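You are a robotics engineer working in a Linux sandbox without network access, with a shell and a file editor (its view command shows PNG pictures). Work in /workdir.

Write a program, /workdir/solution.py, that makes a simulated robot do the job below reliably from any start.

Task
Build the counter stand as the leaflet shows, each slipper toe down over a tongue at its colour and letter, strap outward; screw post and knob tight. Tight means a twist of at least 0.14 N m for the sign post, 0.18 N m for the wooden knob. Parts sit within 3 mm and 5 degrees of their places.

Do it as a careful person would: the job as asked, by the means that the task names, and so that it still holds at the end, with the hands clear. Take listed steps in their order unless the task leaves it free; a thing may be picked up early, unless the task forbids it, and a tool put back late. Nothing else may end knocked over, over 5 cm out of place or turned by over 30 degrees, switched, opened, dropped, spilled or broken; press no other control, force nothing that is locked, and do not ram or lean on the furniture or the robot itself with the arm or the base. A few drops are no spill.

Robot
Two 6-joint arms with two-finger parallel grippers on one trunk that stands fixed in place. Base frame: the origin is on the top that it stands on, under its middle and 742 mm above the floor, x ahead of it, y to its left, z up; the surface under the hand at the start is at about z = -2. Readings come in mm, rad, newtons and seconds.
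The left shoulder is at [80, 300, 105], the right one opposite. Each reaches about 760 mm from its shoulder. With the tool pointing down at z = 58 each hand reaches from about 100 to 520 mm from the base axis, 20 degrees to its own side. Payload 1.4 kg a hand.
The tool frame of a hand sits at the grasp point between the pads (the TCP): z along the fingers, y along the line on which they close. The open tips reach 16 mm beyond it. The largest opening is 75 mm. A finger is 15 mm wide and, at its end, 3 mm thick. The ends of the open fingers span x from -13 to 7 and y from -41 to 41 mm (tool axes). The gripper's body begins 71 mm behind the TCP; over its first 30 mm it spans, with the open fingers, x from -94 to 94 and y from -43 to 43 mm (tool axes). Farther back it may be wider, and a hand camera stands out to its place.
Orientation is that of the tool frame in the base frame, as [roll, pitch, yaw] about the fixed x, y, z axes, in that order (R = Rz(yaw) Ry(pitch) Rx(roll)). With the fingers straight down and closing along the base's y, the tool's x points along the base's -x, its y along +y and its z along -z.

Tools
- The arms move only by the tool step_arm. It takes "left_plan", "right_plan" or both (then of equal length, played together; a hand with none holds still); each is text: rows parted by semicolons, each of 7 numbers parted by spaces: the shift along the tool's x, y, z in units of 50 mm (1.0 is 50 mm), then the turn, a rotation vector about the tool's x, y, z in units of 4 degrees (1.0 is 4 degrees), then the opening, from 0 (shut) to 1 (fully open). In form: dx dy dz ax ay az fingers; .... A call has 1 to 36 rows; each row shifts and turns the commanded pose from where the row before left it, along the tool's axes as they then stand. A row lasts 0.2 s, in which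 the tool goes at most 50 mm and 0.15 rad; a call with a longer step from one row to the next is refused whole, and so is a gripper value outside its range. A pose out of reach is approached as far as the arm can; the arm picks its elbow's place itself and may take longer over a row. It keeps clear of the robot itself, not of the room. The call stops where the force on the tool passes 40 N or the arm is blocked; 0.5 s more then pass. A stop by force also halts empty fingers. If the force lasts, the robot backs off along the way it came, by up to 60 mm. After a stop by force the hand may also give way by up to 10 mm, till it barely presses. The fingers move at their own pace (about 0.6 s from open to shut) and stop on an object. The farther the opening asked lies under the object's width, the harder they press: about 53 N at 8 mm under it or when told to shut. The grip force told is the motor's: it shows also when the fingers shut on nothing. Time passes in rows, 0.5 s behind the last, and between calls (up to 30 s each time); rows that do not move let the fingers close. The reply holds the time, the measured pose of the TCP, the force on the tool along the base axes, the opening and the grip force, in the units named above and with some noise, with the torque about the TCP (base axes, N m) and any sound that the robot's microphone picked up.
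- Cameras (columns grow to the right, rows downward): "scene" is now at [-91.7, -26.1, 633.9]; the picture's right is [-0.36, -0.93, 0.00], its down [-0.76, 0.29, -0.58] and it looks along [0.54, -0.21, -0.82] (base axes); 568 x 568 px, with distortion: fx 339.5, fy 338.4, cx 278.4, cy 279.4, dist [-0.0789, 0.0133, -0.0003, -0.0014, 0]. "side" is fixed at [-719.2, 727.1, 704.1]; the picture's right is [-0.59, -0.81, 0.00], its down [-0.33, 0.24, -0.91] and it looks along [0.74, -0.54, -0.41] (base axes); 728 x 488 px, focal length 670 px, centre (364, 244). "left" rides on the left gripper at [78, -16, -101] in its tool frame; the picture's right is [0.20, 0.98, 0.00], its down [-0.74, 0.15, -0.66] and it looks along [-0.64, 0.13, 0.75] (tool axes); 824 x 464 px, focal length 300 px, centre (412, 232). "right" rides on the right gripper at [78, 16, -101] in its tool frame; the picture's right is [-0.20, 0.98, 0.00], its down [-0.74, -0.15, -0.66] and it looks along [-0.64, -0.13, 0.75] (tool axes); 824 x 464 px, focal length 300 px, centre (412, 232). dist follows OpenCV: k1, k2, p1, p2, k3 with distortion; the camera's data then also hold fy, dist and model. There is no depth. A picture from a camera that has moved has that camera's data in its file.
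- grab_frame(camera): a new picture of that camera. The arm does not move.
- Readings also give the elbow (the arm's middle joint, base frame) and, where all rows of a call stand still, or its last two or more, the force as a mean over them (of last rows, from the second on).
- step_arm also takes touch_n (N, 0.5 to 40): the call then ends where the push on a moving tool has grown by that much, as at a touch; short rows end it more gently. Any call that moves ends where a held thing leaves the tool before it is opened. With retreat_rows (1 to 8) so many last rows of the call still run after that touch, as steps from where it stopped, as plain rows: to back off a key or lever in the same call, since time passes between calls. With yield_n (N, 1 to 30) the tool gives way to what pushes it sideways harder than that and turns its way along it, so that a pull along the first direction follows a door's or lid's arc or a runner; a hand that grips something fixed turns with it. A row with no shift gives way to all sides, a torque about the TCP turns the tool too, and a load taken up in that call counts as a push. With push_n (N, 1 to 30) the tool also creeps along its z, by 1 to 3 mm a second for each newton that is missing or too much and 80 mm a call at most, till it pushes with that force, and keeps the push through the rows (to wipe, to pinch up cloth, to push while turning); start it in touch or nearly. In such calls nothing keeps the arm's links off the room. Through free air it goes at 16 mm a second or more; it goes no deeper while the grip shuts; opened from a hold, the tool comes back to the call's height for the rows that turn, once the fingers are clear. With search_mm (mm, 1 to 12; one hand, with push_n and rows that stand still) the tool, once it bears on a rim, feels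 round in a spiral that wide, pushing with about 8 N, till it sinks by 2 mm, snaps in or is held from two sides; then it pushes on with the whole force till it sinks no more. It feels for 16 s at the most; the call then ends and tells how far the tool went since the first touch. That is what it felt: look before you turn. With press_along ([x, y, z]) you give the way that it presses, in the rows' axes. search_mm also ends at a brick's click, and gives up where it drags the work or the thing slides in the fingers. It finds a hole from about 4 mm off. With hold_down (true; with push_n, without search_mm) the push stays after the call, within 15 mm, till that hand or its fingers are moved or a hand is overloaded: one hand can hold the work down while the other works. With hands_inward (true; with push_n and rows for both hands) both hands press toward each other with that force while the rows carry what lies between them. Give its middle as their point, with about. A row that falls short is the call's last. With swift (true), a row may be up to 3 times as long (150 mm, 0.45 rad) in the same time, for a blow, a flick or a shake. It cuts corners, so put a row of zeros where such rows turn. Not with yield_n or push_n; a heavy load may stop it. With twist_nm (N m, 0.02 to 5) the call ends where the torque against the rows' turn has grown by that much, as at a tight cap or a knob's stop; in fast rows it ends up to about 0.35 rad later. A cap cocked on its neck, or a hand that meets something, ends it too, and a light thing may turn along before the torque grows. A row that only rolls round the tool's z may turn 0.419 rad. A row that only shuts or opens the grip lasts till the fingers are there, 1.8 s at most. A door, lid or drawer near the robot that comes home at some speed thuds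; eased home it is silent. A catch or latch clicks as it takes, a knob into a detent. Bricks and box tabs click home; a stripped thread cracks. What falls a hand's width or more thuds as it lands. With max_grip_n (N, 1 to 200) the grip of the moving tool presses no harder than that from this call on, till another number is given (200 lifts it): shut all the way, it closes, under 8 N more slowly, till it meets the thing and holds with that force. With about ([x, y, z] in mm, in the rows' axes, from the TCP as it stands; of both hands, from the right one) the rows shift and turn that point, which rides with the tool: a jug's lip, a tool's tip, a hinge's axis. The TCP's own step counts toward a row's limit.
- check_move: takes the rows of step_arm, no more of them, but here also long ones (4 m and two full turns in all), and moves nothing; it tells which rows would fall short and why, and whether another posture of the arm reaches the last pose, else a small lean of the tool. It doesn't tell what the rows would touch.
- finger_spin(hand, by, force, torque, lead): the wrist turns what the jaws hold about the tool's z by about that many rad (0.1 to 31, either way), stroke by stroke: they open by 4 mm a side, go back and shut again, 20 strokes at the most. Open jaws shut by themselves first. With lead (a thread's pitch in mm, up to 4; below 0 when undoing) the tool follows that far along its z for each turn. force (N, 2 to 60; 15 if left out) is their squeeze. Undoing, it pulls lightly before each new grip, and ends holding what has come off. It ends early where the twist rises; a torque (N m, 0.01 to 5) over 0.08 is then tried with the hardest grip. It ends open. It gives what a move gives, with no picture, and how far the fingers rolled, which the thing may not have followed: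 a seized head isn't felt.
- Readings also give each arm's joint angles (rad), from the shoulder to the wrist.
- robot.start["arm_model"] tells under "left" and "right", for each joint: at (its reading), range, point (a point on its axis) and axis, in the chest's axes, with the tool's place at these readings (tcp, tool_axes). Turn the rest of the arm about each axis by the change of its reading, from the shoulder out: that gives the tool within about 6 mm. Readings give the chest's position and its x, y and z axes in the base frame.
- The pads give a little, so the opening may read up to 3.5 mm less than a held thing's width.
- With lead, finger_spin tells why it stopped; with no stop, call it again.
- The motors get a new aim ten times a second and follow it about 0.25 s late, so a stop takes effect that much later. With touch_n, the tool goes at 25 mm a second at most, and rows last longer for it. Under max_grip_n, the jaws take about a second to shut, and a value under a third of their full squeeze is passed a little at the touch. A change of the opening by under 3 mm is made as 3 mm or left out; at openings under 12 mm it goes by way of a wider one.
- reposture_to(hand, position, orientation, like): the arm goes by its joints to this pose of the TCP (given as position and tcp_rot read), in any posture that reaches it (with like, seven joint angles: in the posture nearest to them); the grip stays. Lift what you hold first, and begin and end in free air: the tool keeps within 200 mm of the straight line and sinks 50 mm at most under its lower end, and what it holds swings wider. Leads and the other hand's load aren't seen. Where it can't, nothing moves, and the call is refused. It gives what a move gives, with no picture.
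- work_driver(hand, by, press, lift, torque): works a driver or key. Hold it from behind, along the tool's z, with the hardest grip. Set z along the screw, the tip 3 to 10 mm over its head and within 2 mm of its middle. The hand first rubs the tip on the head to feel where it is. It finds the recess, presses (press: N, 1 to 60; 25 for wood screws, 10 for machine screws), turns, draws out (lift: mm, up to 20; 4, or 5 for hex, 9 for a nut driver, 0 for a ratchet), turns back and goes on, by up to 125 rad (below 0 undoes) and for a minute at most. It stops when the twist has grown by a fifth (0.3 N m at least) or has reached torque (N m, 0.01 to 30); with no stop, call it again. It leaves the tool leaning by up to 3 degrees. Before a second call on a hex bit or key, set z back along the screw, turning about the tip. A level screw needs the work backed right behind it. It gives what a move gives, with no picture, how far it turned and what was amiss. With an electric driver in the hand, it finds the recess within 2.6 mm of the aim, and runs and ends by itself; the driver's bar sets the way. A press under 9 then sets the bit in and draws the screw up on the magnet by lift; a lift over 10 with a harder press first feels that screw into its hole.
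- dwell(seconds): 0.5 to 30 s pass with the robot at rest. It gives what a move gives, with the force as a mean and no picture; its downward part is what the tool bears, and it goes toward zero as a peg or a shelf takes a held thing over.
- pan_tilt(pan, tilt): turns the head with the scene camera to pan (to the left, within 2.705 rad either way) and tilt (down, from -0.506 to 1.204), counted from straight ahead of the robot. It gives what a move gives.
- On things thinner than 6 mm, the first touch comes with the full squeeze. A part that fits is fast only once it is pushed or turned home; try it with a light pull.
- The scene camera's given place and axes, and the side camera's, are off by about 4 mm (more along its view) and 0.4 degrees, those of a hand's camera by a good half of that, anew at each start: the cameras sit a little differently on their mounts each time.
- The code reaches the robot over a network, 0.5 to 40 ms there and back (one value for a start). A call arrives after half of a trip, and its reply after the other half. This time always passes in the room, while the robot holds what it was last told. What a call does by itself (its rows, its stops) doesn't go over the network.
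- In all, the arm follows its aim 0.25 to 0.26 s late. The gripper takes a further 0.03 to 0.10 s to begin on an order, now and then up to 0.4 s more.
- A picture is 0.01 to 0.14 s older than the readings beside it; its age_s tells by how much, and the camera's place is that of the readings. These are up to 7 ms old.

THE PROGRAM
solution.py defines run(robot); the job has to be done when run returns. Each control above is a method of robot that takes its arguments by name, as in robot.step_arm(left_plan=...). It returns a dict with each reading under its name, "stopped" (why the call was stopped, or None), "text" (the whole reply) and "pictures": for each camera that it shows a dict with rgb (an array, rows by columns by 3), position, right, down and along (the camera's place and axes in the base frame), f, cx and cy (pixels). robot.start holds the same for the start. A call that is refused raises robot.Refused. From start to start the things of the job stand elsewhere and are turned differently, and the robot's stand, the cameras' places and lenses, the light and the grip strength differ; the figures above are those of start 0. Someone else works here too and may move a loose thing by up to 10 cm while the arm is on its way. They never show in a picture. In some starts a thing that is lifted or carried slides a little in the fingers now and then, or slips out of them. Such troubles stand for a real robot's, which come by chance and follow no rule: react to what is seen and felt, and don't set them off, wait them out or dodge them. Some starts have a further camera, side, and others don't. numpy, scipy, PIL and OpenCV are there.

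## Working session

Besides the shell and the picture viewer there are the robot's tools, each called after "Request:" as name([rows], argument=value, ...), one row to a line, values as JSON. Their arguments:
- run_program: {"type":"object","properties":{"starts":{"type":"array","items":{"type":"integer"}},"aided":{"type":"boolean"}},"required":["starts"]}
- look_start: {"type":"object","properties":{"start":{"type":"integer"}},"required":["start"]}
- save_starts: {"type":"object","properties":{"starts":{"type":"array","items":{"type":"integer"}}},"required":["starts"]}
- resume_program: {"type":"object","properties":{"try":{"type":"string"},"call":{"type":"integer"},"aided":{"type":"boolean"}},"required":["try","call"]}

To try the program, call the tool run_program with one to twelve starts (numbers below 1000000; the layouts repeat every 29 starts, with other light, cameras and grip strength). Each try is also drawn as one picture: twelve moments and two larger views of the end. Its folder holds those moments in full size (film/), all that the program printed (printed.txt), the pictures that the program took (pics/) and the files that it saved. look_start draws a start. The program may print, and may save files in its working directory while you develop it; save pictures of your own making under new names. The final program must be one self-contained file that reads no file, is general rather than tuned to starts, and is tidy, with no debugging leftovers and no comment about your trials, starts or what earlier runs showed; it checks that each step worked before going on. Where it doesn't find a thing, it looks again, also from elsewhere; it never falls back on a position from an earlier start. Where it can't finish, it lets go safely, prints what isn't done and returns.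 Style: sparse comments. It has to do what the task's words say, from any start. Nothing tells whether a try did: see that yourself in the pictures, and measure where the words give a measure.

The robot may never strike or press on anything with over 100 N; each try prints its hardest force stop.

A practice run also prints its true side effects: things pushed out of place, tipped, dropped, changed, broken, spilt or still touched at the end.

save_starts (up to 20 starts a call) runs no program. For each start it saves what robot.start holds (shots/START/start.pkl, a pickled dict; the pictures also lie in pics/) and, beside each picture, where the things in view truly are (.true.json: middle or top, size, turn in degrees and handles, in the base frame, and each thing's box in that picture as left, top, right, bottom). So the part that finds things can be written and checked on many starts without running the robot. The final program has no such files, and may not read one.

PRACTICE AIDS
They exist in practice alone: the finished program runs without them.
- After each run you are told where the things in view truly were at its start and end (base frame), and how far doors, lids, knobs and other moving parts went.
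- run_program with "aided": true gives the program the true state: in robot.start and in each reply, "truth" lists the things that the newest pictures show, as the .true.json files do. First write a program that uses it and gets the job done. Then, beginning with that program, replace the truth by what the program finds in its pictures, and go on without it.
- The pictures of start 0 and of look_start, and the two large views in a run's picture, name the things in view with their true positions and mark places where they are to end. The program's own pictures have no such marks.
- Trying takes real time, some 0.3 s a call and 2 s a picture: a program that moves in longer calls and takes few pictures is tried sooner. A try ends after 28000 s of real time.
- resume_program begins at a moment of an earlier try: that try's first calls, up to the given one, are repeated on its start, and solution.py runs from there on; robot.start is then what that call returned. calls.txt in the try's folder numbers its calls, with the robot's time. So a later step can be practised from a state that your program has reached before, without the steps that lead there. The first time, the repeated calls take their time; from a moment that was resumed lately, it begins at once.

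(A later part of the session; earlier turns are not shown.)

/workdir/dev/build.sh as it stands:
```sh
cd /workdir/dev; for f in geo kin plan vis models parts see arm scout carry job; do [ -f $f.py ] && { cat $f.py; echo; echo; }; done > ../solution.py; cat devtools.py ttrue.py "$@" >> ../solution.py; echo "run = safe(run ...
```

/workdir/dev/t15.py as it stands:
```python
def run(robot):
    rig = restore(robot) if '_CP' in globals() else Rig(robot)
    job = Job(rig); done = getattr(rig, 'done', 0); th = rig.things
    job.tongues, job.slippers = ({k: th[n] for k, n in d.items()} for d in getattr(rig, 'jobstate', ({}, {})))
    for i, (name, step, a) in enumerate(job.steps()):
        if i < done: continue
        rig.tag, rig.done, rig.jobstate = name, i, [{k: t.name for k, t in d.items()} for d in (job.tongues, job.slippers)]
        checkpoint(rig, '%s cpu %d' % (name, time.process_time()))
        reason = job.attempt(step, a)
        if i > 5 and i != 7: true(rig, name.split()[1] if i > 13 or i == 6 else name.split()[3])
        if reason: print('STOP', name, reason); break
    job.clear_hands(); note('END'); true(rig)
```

```bash
cd /workdir/dev; cat job.py
```

```text
# The leaflet's steps.

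class Job(Carrier):
    def __init__(self, rig):
        super().__init__(rig)
        self.tongues, self.slippers = {}, {}

    def stand(self, k=0, r=0.0, z=0.0, turn=0.0):
        return self.rig.cal.base() @ pose(rz((60 * k + turn) * DEG), polar(60 * k * DEG) * r + z * UP)

    def hover(self, thing, goals, lo, hi, target=None):
        """Hold the thing over one of the goals with both cameras on it; lo and hi bound the part of it that matters."""
        for attempt in range(4):
            goal, way = self.bring(thing, goals)
            arm, backdrops = thing.hand, len(self.rig.backdrops)
            low = goal.T @ inv(thing.grip)
            q = arm.chain.ik(np.array([shifted(low, goal.rise * UP), low, backed(low, way, 50)]))[0]
            self.travel(arm, q[0])
            self.watch(arm, at(thing.place, corners(lo, hi)), [thing.name, target and target.name], q)
            if target:
                self.rig.loosen(target, np.multiply(target.play[0], [0.6, 0.6, 0.1, 0.6, 0.4, 0.4]), target.play[1])
            self.check_held(thing, beside=target)
            if attempt < 2 and len(self.rig.backdrops) > backdrops:
                continue
            if self.place_costs(arm, thing, inv(thing.grip)[None], np.array([thing.width]), [goal], 2)[0][0, 0] < 20:
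                return goal, way
        raise Trouble("the %s keeps shifting in the fingers" % thing.name)

    def move(self, thing, poses, pace):
        thing.hand.trace([T @ inv(thing.grip) for T in poses], pace)

    def mount(self, thing, T):
        """Measure where a part has come to rest on the stand."""
        thing.T, thing.mounted, thing.lost = T, True, False
        self.rig.loosen(thing, *thing.play)
        if not self.rig.observe(self.rig.arms, thing)[0] and not self.measure(thing, *thing.play):
            thing.mounted, thing.lost, thing.home = False, True, None
            raise Trouble("the %s did not stay in its place" % thing.name)
        note("MOUNTED", thing.name, untwist(inv(T) @ thing.T) * [1, 1, 1, 57, 57, 57])

    def set_tongue(self, k):
        goals = [self.goal(self.stand(k, SLOT_R, -17, turn), 38) for turn in (90, -90)]
        rack = self.rig.things["rack"]
        if k not in self.tongues or self.tongues[k] in rack.seats:
            self.tongues[k] = min(rack.seats, key=lambda tongue: self.pick_costs(tongue, goals)[0].min())
        if not self.tongues[k].mounted:
            self.insert(self.tongues[k], goals)
        self.rig.free_slots.remove(k)

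    def insert(self, tongue, goals):
        for attempt in range(10):
            if attempt % 2 == 0:
                goal, way = self.hover(tongue, goals, [-18, 0, -18], [18, 0, 50])
                arm, tongue.home = tongue.hand, shifted(goal.T, -5 * UP)
            mouth = shifted(goal.T, 17 * UP)
            self.move(tongue, [shifted(mouth, 9 * UP)], 5)
            arm.learn()
            self.check_held(tongue, STEADY)
            self.slot_in(tongue, shifted(goal.T, 17 * UP), attempt)
            note("slot", attempt, offset(tongue, mouth))
            if offset(tongue, mouth)[2] < -6 and abs(offset(tongue, mouth)[0]) < 4 + attempt / 2:
                self.move(tongue, [shifted(mouth, -22 * UP)], 3)
                if offset(tongue, mouth)[2] < -13:
                    break
            arm.line(shifted(arm.T, (8 - offset(tongue, mouth)[2]) * UP), 4)
            if attempt % 2:
                self.shun(arm.other, tongue)
        else:
            raise Trouble("the %s does not go into its slot" % tongue.name)
        self.release(tongue, way)
        self.mount(tongue, shifted(goal.T, -5 * UP))

    def feel(self, thing, way, sides, attempt, within):
        """Lead the thing by way(side, size), a list of poses with the force to bear at each, as far as there is room."""
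        arm = thing.hand
        space = arm.space(hand_balls(arm.gap))

        def fits(stages):
            q, room = arm.chain.ik(np.array([T for T, _ in stages]) @ inv(thing.grip))
            return room.min() > 0 and space.clearance(q, 10).min() > 4

        for size in (1, 0.6, 0.25, 0):
            options = [way(side, size) for side in sides if not size or fits(way(side, size))]
            if options:
                poses, forces = zip(*options[attempt % len(options)])
                note("feel", size, len(options))
                self.move(thing, [shifted(poses[0], 4 * UP)], 7)
                trim = arm.settle(poses[0] @ inv(thing.grip), within, thing.grip[:3, 3], 4)
                return arm.trace([T @ inv(thing.grip) for T in poses[1:]], 2.2, forces[1:], thing.grip[:3, 3], trim)

    def slot_in(self, tongue, mouth, attempt):
        """Drag one corner across the slot till it drops in, slide it to the slot's end and set the tongue upright."""
        stages = ((-5, -2.3, 4, 8, 10, 0, 0, 0), (-5, -2.3, 0, 8, 10, 0, 0, 0), (-5, -2.3, -1, 8, 10, 0, 0, 1),
                  (-4, 0, -2, 8, 8, 0, 2, 1), (0, 0, -4, 8, 0, 2, 0.5, 1), (0, 0, -5, 0, 0, 1.5, 0, 1.5),
                  (0, 0, -11, 0, 0, 0, 0, 1.5))

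        def way(side, size):
            u, v = side
            corner = np.array([18 * u, 2 * v, 0])
            return [(mouth @ pose(ry(tilt * u * size * DEG) @ rx(-lean * v * size * DEG), corner + [x * u, y * v, z])
                     @ pose(p=-corner), mouth[:3, :3] @ np.multiply(force, [u * size, v * size, -1]))
                    for x, y, z, tilt, lean, *force in stages]

        self.feel(tongue, way, ((1, 1), (-1, -1), (1, -1), (-1, 1)), attempt, 2)

    def set_slipper(self, k):
        if k not in self.slippers:
            colour = PLACES[k][0]
            pair = [t for t in self.rig.things.values() if isinstance(t, Slipper) and t.colour == colour]
            for slipper, side in zip(sorted(pair, key=lambda t: t.rightness), "LR"):
                self.slippers[PLACES.index((colour, side))] = slipper
                slipper.rightness = 99 if side == "R" else -99
                slipper.wear(side)
        if not self.slippers[k].mounted:
            self.hang(self.slippers[k], k)
        for _ in range(3):
            if abs(self.askew(k)) < 5 or not self.straighten(k):
                break

    def hanging(self, k, height, sideways=0.0, outward=0.0):
        """The axes of a slipper over tongue k, at its toe, when it leans toward its little toe and outward."""
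        lean = rx(sideways * DEG * (1 if PLACES[k][1] == "R" else -1)) @ ry(outward * DEG)
        return self.stand(k, SLOT_R, height) @ pose(lean @ axes([1, 0, 0], -UP))

    def hang(self, slipper, k):
        tongue = self.tongues[k]
        goals = [self.goal(self.hanging(k, early) @ pose(p=[0, -82, -20]), 114 - early, early / 10)
                 for early in (0, 15, 30, 45, 57)]
        goal, way = self.hover(slipper, goals, [-25, 20, 10], [25, 125, 25], tongue)
        arm = slipper.hand
        if slipper.width > 30 and arm.gap < 0.8 * slipper.width:
            arm.grip(5.5)

        def over(height, gap, *lean):
            tip = at(tongue.T, [0, 0, 122]) - self.stand(k, SLOT_R, 100)[:3, 3]
            toe = shifted(self.hanging(k, height, *lean), tip * np.clip(height / 70, 0, 1))
            return toe @ pose(p=-at(slipper.strain, [0, 82, gap]))

        slipper.home = self.poised(k)
        for attempt in range(5):
            self.move(slipper, [over(110, 25)], 4)
            arm.learn()
            self.check_held(slipper, STEADY, tongue)
            self.move(slipper, [over(103, 25 + attempt), over(91, 25 + attempt), over(83, 18.5 - attempt), over(58, 19.5)], 2.5)
            note("threading", offset(slipper, over(58, 19.5)), arm.force)
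            self.check_held(slipper, STEADY, tongue)
            miss = at(inv(over(58, 19.5)), at(slipper.place, [0, 57, 20])) - [0, 57, 20]
            note("threaded", miss)
            if miss[1] > -8 and abs(miss[2]) < 7:
                break
            arm.line(shifted(arm.T, (50 + miss[1]) * UP), 5)
        else:
            raise Trouble("the %s does not go over its tongue" % slipper.name)
        self.move(slipper, [over((172 - goal.rise) / 2, 20)], 4)
        self.poise(slipper, k, way, 112 - goal.rise)

    def poised(self, k, height=0.0, share=1.0, sideways=0.0):
        """Balanced on its toe and leaning lightly on the tongue, a slipper does not tip sideways."""
        return self.hanging(k, height, sideways - 0.7, 4.2 * share) @ pose(p=[0, -82, -18.5])

    def poise(self, slipper, k, way, height, sideways=0.0):
        ends = np.array([self.poised(k, height, share, sideways) for share in (1, 0.7, 0.4, 0)])
        costs = price(slipper.hand, slipper, ends @ inv(slipper.grip), np.full(len(ends), slipper.width), 0, 2)[0]
        end = ends[np.argmax(np.r_[np.isfinite(costs[:-1]), True])]
        self.move(slipper, [shifted(end, 4 * UP), end], 3)
        note("lowered", slipper.width, slipper.hand.gap, lie(self, k, slipper.place))
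        self.release(slipper, way)
        self.mount(slipper, self.poised(k))
        note("REST", k, lie(self, k, slipper.T), " true", truek(self, k))

    def askew(self, k):
        """How far the slipper has tipped toward its little toe."""
        return at(inv(self.poised(k)) @ self.slippers[k].T, [0, 0, 15])[0] * (1 if PLACES[k][1] == "R" else -1)

    def straighten(self, k):
        """Take the slipper by its heel and poise it anew; tells whether a hand can get there."""
        slipper, askew = self.slippers[k], self.askew(k)
        heel = (slipper.grasps[:, 1, 3] < -10) & (slipper.costs < 1)
        grasps, widths = slipper.grasps[heel], slipper.widths[heel]
        choice = self.regrasp(slipper, [slipper.T, self.poised(k, 4), self.poised(k, -2)], grasps, widths, 2.0 * (widths < 30))
        if choice:
            arm, g, (way, *_, back) = choice
            note("RETAKE", arm.name, widths[g], askew)
            self.mount(slipper, slipper.T)
            if self.close_on(arm, slipper.T @ grasps[g], way, widths[g], slipper):
                self.attach(slipper, arm, widths[g], slipper.T)
                self.check_held(slipper)
                self.poise(slipper, k, back, -2, -0.5 * np.sign(askew))
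        return bool(choice)

    def nudge(self, k):
        """Push the heel most of the way back with the tips of the shut fingers; the tongue goes along with it."""
        rig, slipper, askew, n, best = self.rig, self.slippers[k], self.askew(k), 6000, (np.inf,)
        toe, turn = pose(p=[0, 82, 0]), (np.clip(askew, -3, 4) - askew) / 82 * (1 if slipper.foot == "R" else -1)
        goal = slipper.T @ toe @ pose(rz(turn)) @ inv(toe)
        now, end = at(slipper.T, slipper.heel), at(goal, slipper.heel)
        side = goal[:3, 0] * np.sign((now - end) @ goal[:3, 0])
        W = np.tile(np.eye(4), (4, n, 1, 1))
        W[..., :3, :3] = R = Rot.from_euler("ZYZ", rig.rng.uniform([0, 80, 0], [360, 180, 360], (n, 3)) * DEG).as_matrix()
        fingers, advances = hand_balls(0, 1.5)[len(PALM_BALLS):], np.arange(36, 18, -1.5)
        tool = end + rig.rng.uniform(12, 19, (n, 1)) * UP - R @ [-2, 0, 11]
        P = (fingers[:, :3] @ np.swapaxes(R, 1, 2) + tool[:, None])[:, None] + np.outer(advances, side)[:, None]
        touching = np.min([solid_distance(s, P) - fingers[:, 3] for s in slipper.solids(goal)[:2]], 0).min(2) < 0
        first = touching.argmax(1)
        for S, shift in zip(W, (now - end + 4 * side + 22 * UP, now - end + 4 * side, 0, 12 * side + 22 * UP)):
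            S[:, :3, 3] = tool + np.outer(advances[first], side) + shift
        for arm in rig.arms:
            q, room = arm.chain.ik(W)
            i = np.flatnonzero((room.min(0) > 0.03) & (first > 0))
            if len(i):
                clear = arm.space(hand_balls(0, 14), alone=True).clearance(q[:, i].reshape(-1, 6), 25).reshape(4, -1)
                clear[2] = arm.space(hand_balls(0, 14), [slipper.name], True).clearance(q[2, i], 25)
                cost = (10 / np.maximum(clear - 5, 1)).sum(0) + 0.2 / (room.min(0)[i] + 0.03) + R[i, 2, 2]
                cost[clear.min(0) <= 8] = np.inf
                best = min(best, (cost.min(), i[cost.argmin()], arm), key=lambda option: option[0])
        if np.isinf(best[0]):
            return False
        W, arm = W[:, best[1]], best[2]
        note("NUDGE", k, arm.name, best[0], W[0, :3, 2], now - end)
        arm.grip(20)
        with suppress(Blocked):
            self.travel(arm, arm.chain.ik(W[0])[0])
            rig.sight_base(arm.look())
            arm.trace(W[:3], 3)
            arm.trace([shifted(W[2], 9 * side), W[3]], 2.5)
            slipper.T = goal
            self.withdraw(arm)
            return True

    def find_lean(self, k):
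        slipper = self.slippers[k]
        for view in self.views_of(slipper, 3, 170):
            fits = [self.rig.fit(slipper, view, self.poised(k, -2, *lean), variance(*slipper.play), 8)
                    for lean in ((1.5, -8), (1.5, 0), (1.5, 10), (-1, 0), (-3, 0))]
            fit = max(fits, key=lambda fit: fit.met)
            note("lean?", k, fit.met, fit.share, lie(self, k, fit.T), " true", truek(self, k))
            if fit.met > 60 and fit.share > 0.75:
                slipper.T = fit.T
                return
        self.mount(slipper, slipper.T)

    def put_right(self, k):
        if abs(self.askew(k)) > 7.5:
            return self.straighten(k) or self.nudge(k)
        return self.slippers[k].T[2, 2] > 4 * DEG and self.straighten(k)

    def straighten_all(self):
        """Work on the post jogs the base, and a slipper that tips sideways tilts its tongue in the slot."""
        places = range(6)
        for k in places:
            if not self.slippers[k].mounted:
                self.hang(self.slippers[k], k)
        for _ in range(3):
            for k in places:
                self.find_lean(k)
            moved = [k for k in range(6) if self.put_right(k)]
            places = sorted({(k + step) % 6 for k in moved for step in (-1, 0, 1)})

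    def regrasp(self, thing, stages, grasps, widths, costs):
        """Bring up the hand best suited to lead a mounted thing through the stages; gives it, its grasp and its ways."""
        prices = np.array([[price(arm, thing, T @ grasps, widths, 0) for T in stages] for arm in self.rig.arms])
        total = prices[:, :, 0].sum(1) + costs
        k, g = np.unravel_index(total.argmin(), total.shape)
        if np.isinf(total[k, g]):
            return None
        arm, ways = self.rig.arms[k], prices[k, :, 1, g]
        arm.opening = opening(widths[g])
        with suppress(Blocked):
            self.approach(arm, stages[0] @ grasps[g], ways[0])
            return arm, g, ways

    def seat(self, thing, goal, top, depth, target=None):
        """Tip the hole in the thing's underside onto the pin that ends top above the goal, then set the thing upright."""
        stages = ((1.5, 3, 8, 0, 0), (1.5, -1, 8, 0, 0), (1.5, -2, 8, 0, 0.5), (0, -2, 8, 1.3, 0.5), (0, -3, 0, 0.6, 1),
                  (0, -6, 0, 0, 0.5))

        def way(side, size):
            tip, D = shifted(goal.T, top * UP + polar(2.4 * attempt) * np.clip(0.5 * (attempt - 1), 0, 2.2)), rz(side * DEG)
            size = size * (1 if target else 0.35)
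            return [(tip @ pose(D @ ry(tilt * size * DEG) @ D.T, D @ [x * size, 0, z]),
                     tip[:3, :3] @ D @ [-pull * size, 0, -push]) for x, z, tilt, pull, push in stages]

        for attempt in range(12):
            self.move(thing, [shifted(goal.T, (top + 8) * UP)], 4)
            thing.hand.learn()
            self.check_held(thing, STEADY, target)
            self.feel(thing, way, (0, 180, 90, 270), attempt, 0.8)
            note("seat", attempt, offset(thing, goal.T) - top * UP, thing.hand.force)
            if offset(thing, goal.T)[2] < top - depth + 0.5:
                self.check_held(thing, STEADY, target)
                note("seated?", offset(thing, goal.T) - top * UP)
                if offset(thing, goal.T)[2] < top - depth and np.hypot(*offset(thing, goal.T)[:2]) < 1.2 * depth:
                    return
        raise Trouble("the %s does not go onto its pin" % thing.name)

    def arc(self, arm, thing, A, G, gap, widest=True):
        """The widest or the nearest range of turns about the axis of A through which the arm can carry the grasp G."""
        angles = np.arange(-360, 361, 6) * DEG
        turns = np.tile(np.eye(4), (len(angles), 1, 1))
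        turns[:, :3, :3] = spin(2, angles)
        q, room = arm.chain.ik(A @ turns @ G)
        ok = room > (0.12 if widest else 0.03)
        if ok.any():
            ok[ok] = arm.space(hand_balls(gap, 9), [thing.name], True).clearance(q[ok], 14) > (12 if widest else 9)
        runs, count = ndimage.label(ok)
        spans = [angles[runs == k + 1] for k in range(count)]
        span = max(spans, key=lambda a: len(a) if widest else -np.abs(a).min(), default=[0.0])
        return span[-1], span[0]

    def swing(self, arm, A, G, to, pace=0.135, **options):
        """Carry the grasp round the axis of A to that angle; tells why it stopped, and the angle reached."""
        def angle():
            return arm.turned + wrap(heading((inv(A) @ arm.T @ inv(G))[:3, 0]) - arm.turned)

        start = angle()
        shares = eased(abs(to - start), pace, 5 if options else 2)
        stop = arm.through([A @ pose(rz(start + (to - start) * s)) @ G for s in shares], **options)
        arm.turned = (start + to) / 2
        arm.turned = angle()
        return stop, arm.turned

    def make_room(self, arm, A, G, hi, lo):
        self.give_way(arm, arm.chain.ik(np.array([A @ pose(rz(a)) @ G for a in np.linspace(hi, lo, 12)]))[0], 30)

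    def goals(self, thing):
        if isinstance(thing, Sign):
            return [self.goal(self.stand(z=192, turn=a), 76, 0 if a % 180 == 0 else 1.5) for a in range(0, 360, 30)]
        z = 6 if isinstance(thing, Post) else 248
        return [self.goal(self.stand(z=z, turn=a), 22, twist=70 * DEG) for a in range(0, 360, 15)]

    def start_thread(self, thing, depth, target=None):
        """Set the thing on its threaded pin, which enters it by depth, and turn it till it holds."""
        low, high = (-110, 28) if target else (-20, 60)
        goal, way = self.hover(thing, self.goals(thing), [-13, -13, low], [13, 13, high], target)
        arm = thing.hand
        for _ in range(4):
            self.seat(thing, goal, depth, 0.55 * depth, target)
            A, G = shifted(goal.T, -2 * UP), inv(thing.grip)
            lo = max(self.arc(arm, thing, shifted(goal.T, z * UP), G, thing.width + 12, False)[1] for z in (0, 8))
            self.make_room(arm, A, G, 0, lo)
            arm.turned, thing.mounted = 0, True
            self.swing(arm, A, G, lo, 0.1)
            before = offset(thing, goal.T)[2]
            note("swung")
            arm.line(shifted(arm.T, 6.5 * UP), 2)
            thing.mounted = offset(thing, goal.T)[2] - before < 3
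            note("thread", lo / DEG, before, offset(thing, goal.T)[2] - before, arm.force)
            if thing.mounted:
                arm.anchor()
                arm.let_go()
                arm.jaws(thing.width + 18)
                thing.T = shifted(goal.T, -0.5 * UP)
                self.rig.cal.shake_base(1)
                self.swing(arm, goal.T, G, 0)
                return self.withdraw(arm, way)
            self.swing(arm, shifted(goal.T, (depth + 4) * UP), G, 0, 0.1)
        raise Trouble("the thread of the %s does not catch" % thing.name)

    def wrench(self, thing, A, height):
        """The arm and grasp with the longest stroke round the thing, that stroke, and the angle and way to come in at.
        A deep grasp is preferred, since it bears more torque."""
        options, width = [], thing.widths[0]
        for arm, depth, (G, _, _) in product(self.rig.arms, (9, 4), fan([0, 0, height], [0, 1, 0], -UP, thing.swings, width)):
            G = G @ pose(p=depth * UP)
            hi, lo = self.arc(arm, thing, A, G, width + 18)
            angles = np.linspace(hi, lo, 9)
            cost, ways = price(arm, thing, np.array([A @ pose(rz(a)) @ G for a in angles]), np.full(9, width + 8), 0)
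            k = cost.argmin()
            options.append((cost[k] / 20 + (lo - hi) * (0.55 + depth / 20), arm, G, hi, lo, angles[k], ways[k]))
        best = min(options, key=lambda option: option[0])
        if best[0] > -20 * DEG:
            raise Trouble("no room to turn the %s" % thing.name)
        return best[1:]

    def screw(self, thing, home, height, torque):
        """Run the thing down in quick strokes, tighten it slowly, and try whether it then stands the torque."""
        rig, gap = self.rig, thing.widths[0] + 18
        start = at(inv(self.stand()), thing.T[:3, 3])[2]
        arm, G, hi, lo, entry, way = self.wrench(thing, self.stand(z=home + 1), height)
        note("SCREW", arm.name, G[:3, 2], G[2, 0], hi / DEG, lo / DEG, entry / DEG, start)
        A = self.stand(z=start)
        self.make_room(arm, A, G, hi, lo)
        arm.opening, arm.turned = gap, entry
        self.approach(arm, A @ pose(rz(entry)) @ G, way)
        rig.loosen(thing, *thing.play)
        rig.observe([arm], thing)
        arm.line(self.stand(z=start) @ pose(rz(entry)) @ G, 10)

        def stroke(length, pace, limit):
            self.swing(arm, A, G, hi)
            arm.learn()
            arm.grip(200, 2)
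            if abs(arm.gap - thing.widths[0]) > 6:
                raise Trouble("the fingers miss the %s" % thing.name)
            stop, reached = self.swing(arm, A, G, max(hi - length, lo), pace, twist_nm=limit)
            note("stroke", turns, limit, stop and stop[:17], (hi - reached) / DEG, arm.gap, arm.torque, arm.force)
            arm.jaws(gap)
            return "torque" in (stop or ""), hi - reached

        turns, tight = 0.0, False
        while not tight and turns < 10:
            A = self.stand(z=max(home, start - 1.25 * turns))
            stopped, angle = stroke(np.pi, 0.135, torque + 0.03)
            turns += max(angle, 1) / (2 * np.pi)
            if stopped:
                for limit in (torque + 0.14, torque + 0.14, torque + 0.05):
                    stopped, angle = stroke(30 * DEG, 0.03, limit)
                tight = stopped and angle < 12 * DEG
        self.swing(arm, A, G, entry)
        self.withdraw(arm, way)
        rig.cal.shake_base(2)
        self.mount(thing, self.stand(z=home))
        if not tight or at(inv(self.stand()), thing.T[:3, 3])[2] > home + 2.5:
            raise Trouble("the %s does not get tight" % thing.name)

    def thread_sign(self, sign, post):
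        goal, way = self.hover(sign, self.goals(sign), [-40, -10, -110], [40, 10, 50], post)
        sign.home = shifted(goal.T, -2 * UP)
        self.seat(sign, goal, 59, 3.5, post)
        for _ in range(8):
            z = offset(sign, goal.T)[2]
            note("sign down", offset(sign, goal.T), sign.hand.force)
            if z < 2:
                break
            rocking = [goal.T @ pose(rot(polar(a) * 1.5 * DEG * (a < 6)), max(z - 3.5 * a, -2) * UP)
                       for a in np.arange(1, 5) * np.pi / 2]
            self.move(sign, rocking, 3)
        self.release(sign, way)
        self.mount(sign, shifted(goal.T, -2 * UP))

    def skew(self, sign):
        return wrap(2 * heading((inv(self.stand()) @ sign.T)[:3, 0])) / 2

    def align_sign(self, sign, short=DEG):
        """Turn the sign to a little short of its place, since tightening the knob takes it along."""
        rig, slack = self.rig, 0.0
        for allowed in np.linspace(1.5, 3.2, 7) * DEG:
            off = self.skew(sign) - short
            note("sign off", off / DEG, slack / DEG)
            if abs(off) < allowed:
                return
            off += np.sign(off) * slack
            for share in (1, 0.5, 0.25):
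                stages = [sign.T @ pose(rz(-off * share * s)) for s in (0, 0.5, 1)]
                choice = self.regrasp(sign, stages, sign.grasps, sign.widths, np.where(sign.widths > 30, np.inf, sign.costs))
                if choice:
                    break
            else:
                break
            arm, g, (way, _, back) = choice
            rig.observe([arm], sign)
            A, G = sign.T, sign.grasps[g]
            if self.close_on(arm, A @ G, way, 20, sign):
                arm.turned = 0
                sign.T = A @ pose(rz(self.swing(arm, A, G, -off * share, 0.06)[1]))
                arm.jaws(opening(20))
                self.withdraw(arm, back)
            self.mount(sign, sign.T)
            slack = np.clip(abs(off * share) - apart(A, sign.T)[1], 0, 6 * DEG)
        raise Trouble("the sign is not square to its place")

    def move_aside(self, thing):
        for _ in range(4):
            if thing.hand:
                self.put_down(thing, self.goals(thing))
            self.make_sure(thing)
            if self.prospect(thing, thing.T, [thing.costs] * 2) < MAKESHIFT + 5:
                return
            self.take(thing, self.goals(thing))

    def clear_way(self):
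        """Move the sign and the knob now if the slippers on the stand would keep the hands from them."""
        for thing in (self.rig.things[name] for name in ("sign", "knob")):
            self.attempt(self.move_aside, (thing,))
            if thing.hand:
                self.put_down(thing)

    def set_post(self):
        post = self.rig.things["post"]
        if not post.mounted:
            self.start_thread(post, 6)
        self.screw(post, 0, 174, 0.14)

    def set_sign(self):
        sign = self.rig.things["sign"]
        if not sign.mounted:
            self.thread_sign(sign, self.rig.things["post"])
        self.align_sign(sign)

    def set_knob(self):
        knob, sign = self.rig.things["knob"], self.rig.things["sign"]
        if not knob.mounted:
            self.start_thread(knob, 3, sign)
        for attempt in range(3):
            if attempt:
                self.align_sign(sign, np.clip(-0.6 * self.skew(sign), 0, 3 * DEG))
            self.screw(knob, 240, 21, 0.18)
            self.mount(sign, sign.T)
            if abs(self.skew(sign)) < (3.2 + 0.5 * attempt) * DEG:
                return
        raise Trouble("the sign turns with the knob")

    def steps(self):
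        yield "looking over the table", self.survey, ()
        for k in sorted(range(6), key=lambda k: -self.stand(k, SLOT_R)[0, 3]):
            yield "the tongue at %s %s" % PLACES[k], self.set_tongue, (k,)
        yield "making room round the stand", self.clear_way, ()
        for k in sorted(range(6), key=lambda k: ((k // 2 + 1) % 3, -self.stand(k, SLOT_R)[0, 3])):
            yield "the slipper at %s %s" % PLACES[k], self.set_slipper, (k,)
        yield "the post", self.set_post, ()
        yield "the sign", self.set_sign, ()
        yield "the knob", self.set_knob, ()
        yield "setting the slippers straight", self.straighten_all, ()

    def recover(self):
        """Free the hands, and see where a part that has left them has got to."""
        for arm in self.rig.arms:
            if arm.held and arm.held.mounted:
                arm.let_go()
            self.get_clear(arm)
        for thing in self.loose():
            if thing.lost and thing.source is not None:
                last, source, thing.source = thing.T, thing.source, None
                if thing.home is not None and np.hypot(*(last - thing.home)[:2, 3]) < 15:
                    with suppress(Trouble):
                        self.mount(thing, thing.home)
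                elif np.hypot(*(last - source)[:2, 3]) < 15 and not thing.fallen:
                    thing.T, thing.lost = source, False
                    thing.lost = not self.measure(thing, [2, 2, 1, 1.5, 1.5, 3])
                if thing.lost:
                    below = [*at(last, thing.middle)[:2], self.level(thing, last[:3, 3]) + 20]
                    thing.T, thing.fallen = pose(thing.rests[-1][:3, :3], below) @ pose(p=-thing.middle), True

    def attempt(self, step, arguments):
        for k in range(6):
            try:
                if k:
                    self.recover()
                for arm in self.rig.arms:
                    if k in (2, 4) and arm.held:
                        self.put_down(arm.held)
                return step(*arguments)
            except (Trouble, self.rig.robot.Refused) as trouble:
                note("TROUBLE", trouble)
                reason = str(trouble)
        return reason

    def clear_hands(self):
        with suppress(Trouble, self.rig.robot.Refused):
            self.recover()
        for arm in sorted(self.rig.arms, key=lambda arm: not arm.held):
            with suppress(Trouble, self.rig.robot.Refused):
                if arm.held:
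                    self.put_down(arm.held)
                arm.park()


def run(robot):
    job, reason = Job(Rig(robot)), None
    for name, step, arguments in job.steps():
        reason = reason or job.attempt(step, arguments)
        if reason:
            print("Not done:", name)
    job.clear_hands()
    print("Stopped: " + reason if reason else "The stand is built.")
```

```bash
cd /workdir/dev; sh build.sh t15.py; cat devtools.py | head -80; cat ttrue.py
```

```text
# ---- development only ----
import pickle, os, time, traceback
_LOG = open('log.txt', 'w'); _RIG = []
def _f(x):
    if isinstance(x, np.ndarray): return '[' + ' '.join(('%.1f' if np.abs(x).max() > 1.01 else '%.2f') % v for v in x.ravel()) + ']'
    if isinstance(x, (float, np.floating)): return '%.2f' % x
    return str(x)
def note(*a):
    if a[0] == 'TROUBLE' and _RIG: checkpoint(_RIG[0])
    _LOG.write('%6.1f ' % (_RIG[0].reply['time_s'] if _RIG else 0) + ' '.join(map(_f, a)) + '\n'); _LOG.flush()
    if a[0] in ('seat', 'swung', 'thread', 'stroke', 'sign down', 'SCREW', 'sign off') and JOG and _RIG[0].robot.truth: jog(_RIG[0])
JOG = False
def jog(rig):
    rig.robot.grab_frame(camera='scene'); Y = ['.'] * 6
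    if tget('base'): rig.B0 = shifted(tpose(tget('base')[0]), [0, 0, 8])
    for t in tget('slipper'):
        p = at(inv(rig.B0), t['centre']); k = round(heading(p) / DEG / 60) % 6
        Y[k] = '%d' % round((rz(-k * 60 * DEG) @ p)[1] * (1 if k % 2 else -1))
    note('JOG', *Y, rig.B0[:2, 3], round(heading(rig.B0[:3, 0]) / DEG))
class _Count:
    def __init__(s, r): s._r = r; s.n = 0; s.truth = r.start.get('truth'); s.start = r.start; s.Refused = r.Refused
    def __getattr__(s, k):
        f = getattr(s._r, k)
        def g(**a):
            s.n += 1
            r = f(**a)
            if r.get('truth'): s.truth = r['truth']
            for key in r:
                if key not in s.start and not any(w in key for w in ('mean force', 'joints allow', 'taken', 'truth', 'in reach')): note('   reply:', key, r[key])
            return r
        return g
_init = Rig.__init__
def _init2(self, robot, pics=None):
    robot = _Count(robot)
    if pics: robot.start = dict(robot.start, pictures={k: dict(p, rgb=np.full(p['rgb'], 99, np.uint8)) for k, p in pics.items()})
    _init(self, robot); _RIG[:] = [self]; os.makedirs('views', exist_ok=True); self.tag = ''
Rig.__init__ = _init2
def _record(self, view, pic, arm):
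    n = view.n = self.robot.n
    p = dict(pic); p['rgb'] = cv2.imencode('.jpg', p['rgb'], [cv2.IMWRITE_JPEG_QUALITY, 98, cv2.IMWRITE_JPEG_SAMPLING_FACTOR, cv2.IMWRITE_JPEG_SAMPLING_FACTOR_444])[1]
    pickle.dump(dict(pic=p, T=view.T, cam=arm.name if arm else 'scene', base=self.cal.base(), tag=self.tag, truth=self.robot.truth, cast=arm.cast if arm else None,
        arms={a.name: dict(T=a.T, q=a.q, mount=a.mount(), gap=a.gap) for a in self.arms},
        things={k: dict(T=t.T, grip=t.grip, hand=t.hand.name if t.hand else None, foot=getattr(t, 'foot', None)) for k, t in self.things.items()}), open('views/%04d.pkl' % n, 'wb'))
    note('  pic', n, arm.name if arm else 'scene', self.tag)
Rig.record = _record
def tget(n): return [t for t in _RIG[0].robot.truth if n in t['name']]
def tpose(t): return pose(rz(t['yaw'] * DEG), t['centre'])
def safe(f):
    def g(robot):
        try: f(robot)
        except BaseException:
            t = traceback.format_exc(); note(t); print('CRASH', t[-400:])
    return g
_send = Arm.send; _SENDS = open('sends.pkl', 'wb')
def _send2(self, aims, rest=1, **o):
    a0, r0 = self.aim.copy(), self.reading.copy()
    r = _send(self, aims, rest, **o)
    pickle.dump(dict(arm=self.name, n=self.rig.robot.n, a0=a0, r0=r0, aims=np.array(aims), aim=self.aim, reading=self.reading, F=self.force, M=self.torque, o=o, stop=r, text=self.rig.reply['text'], gap=self.gap), _SENDS); _SENDS.flush()
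    return r
Arm.send = _send2

def _state(o, skip): return {k: v for k, v in vars(o).items() if k not in skip}
def checkpoint(rig, label=''):
    d = dict(cal=vars(rig.cal), rig=_state(rig, ('robot', 'cal', 'arms', 'things', 'reply', 'resting', 'views')),
             arms=[dict(_state(a, ('rig', 'chain', 'motors', 'drive', 'blank', 'held')), drive=vars(a.drive)) for a in rig.arms],
             things={k: dict(_state(t, ('outline', 'hand', 'hands', 'grasps', 'widths', 'costs', 'pieces', 'points', 'bulk', 'cloud', 'kinds', 'misses')), kind=type(t).__name__, seats={o.name: T for o, T in t.seats.items()}, hand=t.hand and t.hand.name) for k, t in rig.things.items()})
    pickle.dump(d, open('cp%d.pkl' % rig.robot.n, 'wb')); note('CHECKPOINT', rig.robot.n, label)
def restore(robot):
    import base64, zlib
    d = pickle.loads(zlib.decompress(base64.b64decode(_CP))); rig = Rig(robot, d['pics']); rig.robot.n = d['n']; rig.robot.truth = rig.robot.truth or []
    vars(rig.cal).update(d['cal']); vars(rig).update(d['rig'])
    for a, s in zip(rig.arms, d['arms']): vars(a.drive).update(s.pop('drive')); vars(a).update(s); a.set_limits(); a.chain.stance = a.stance(); note('restored', a.name, (a.reading - (a.read(robot.start) or a.reading)) * 1000)
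    for k, s in d['things'].items():
        kind, hand = s.pop('kind'), s.pop('hand')
        t = rig.things[k]; seats = s.pop('seats'); s.pop('misses', 0)
        vars(t).update(s)
        if kind == 'Slipper': t.wear(t.foot)
        if kind == 'Rack': t.fill({rig.things[n]: T for n, T in seats.items()})
        if hand: t.hand = rig.arms[hand == 'right']; t.hand.held = t
def true(rig, key=''):
    robot = rig.robot
    if not robot.start.get('truth') and not robot.truth: return
    B = rig.cal.base(); rig.call('pan_tilt', pan=heading(B[:3, 3]), tilt=.8); robot.grab_frame(camera='scene')
    if tget('base'): rig.B0 = shifted(tpose(tget('base')[0]), [0, 0, 8])
    for t in tget(key) if hasattr(rig, 'B0') else []:
        p = at(inv(rig.B0), t['centre'])
        if np.hypot(*p[:2]) < 130:
            k = round(heading(p) / DEG / 60) % 6; p = rz(-k * 60 * DEG) @ p if np.hypot(*p[:2]) > 30 else p
            note('TRUE', t['name'], k, p, 'yaw', (t['yaw'] - heading(rig.B0[:3, 0]) / DEG + 15) % 30 - 15, 'tilt', t['tilt'])
```

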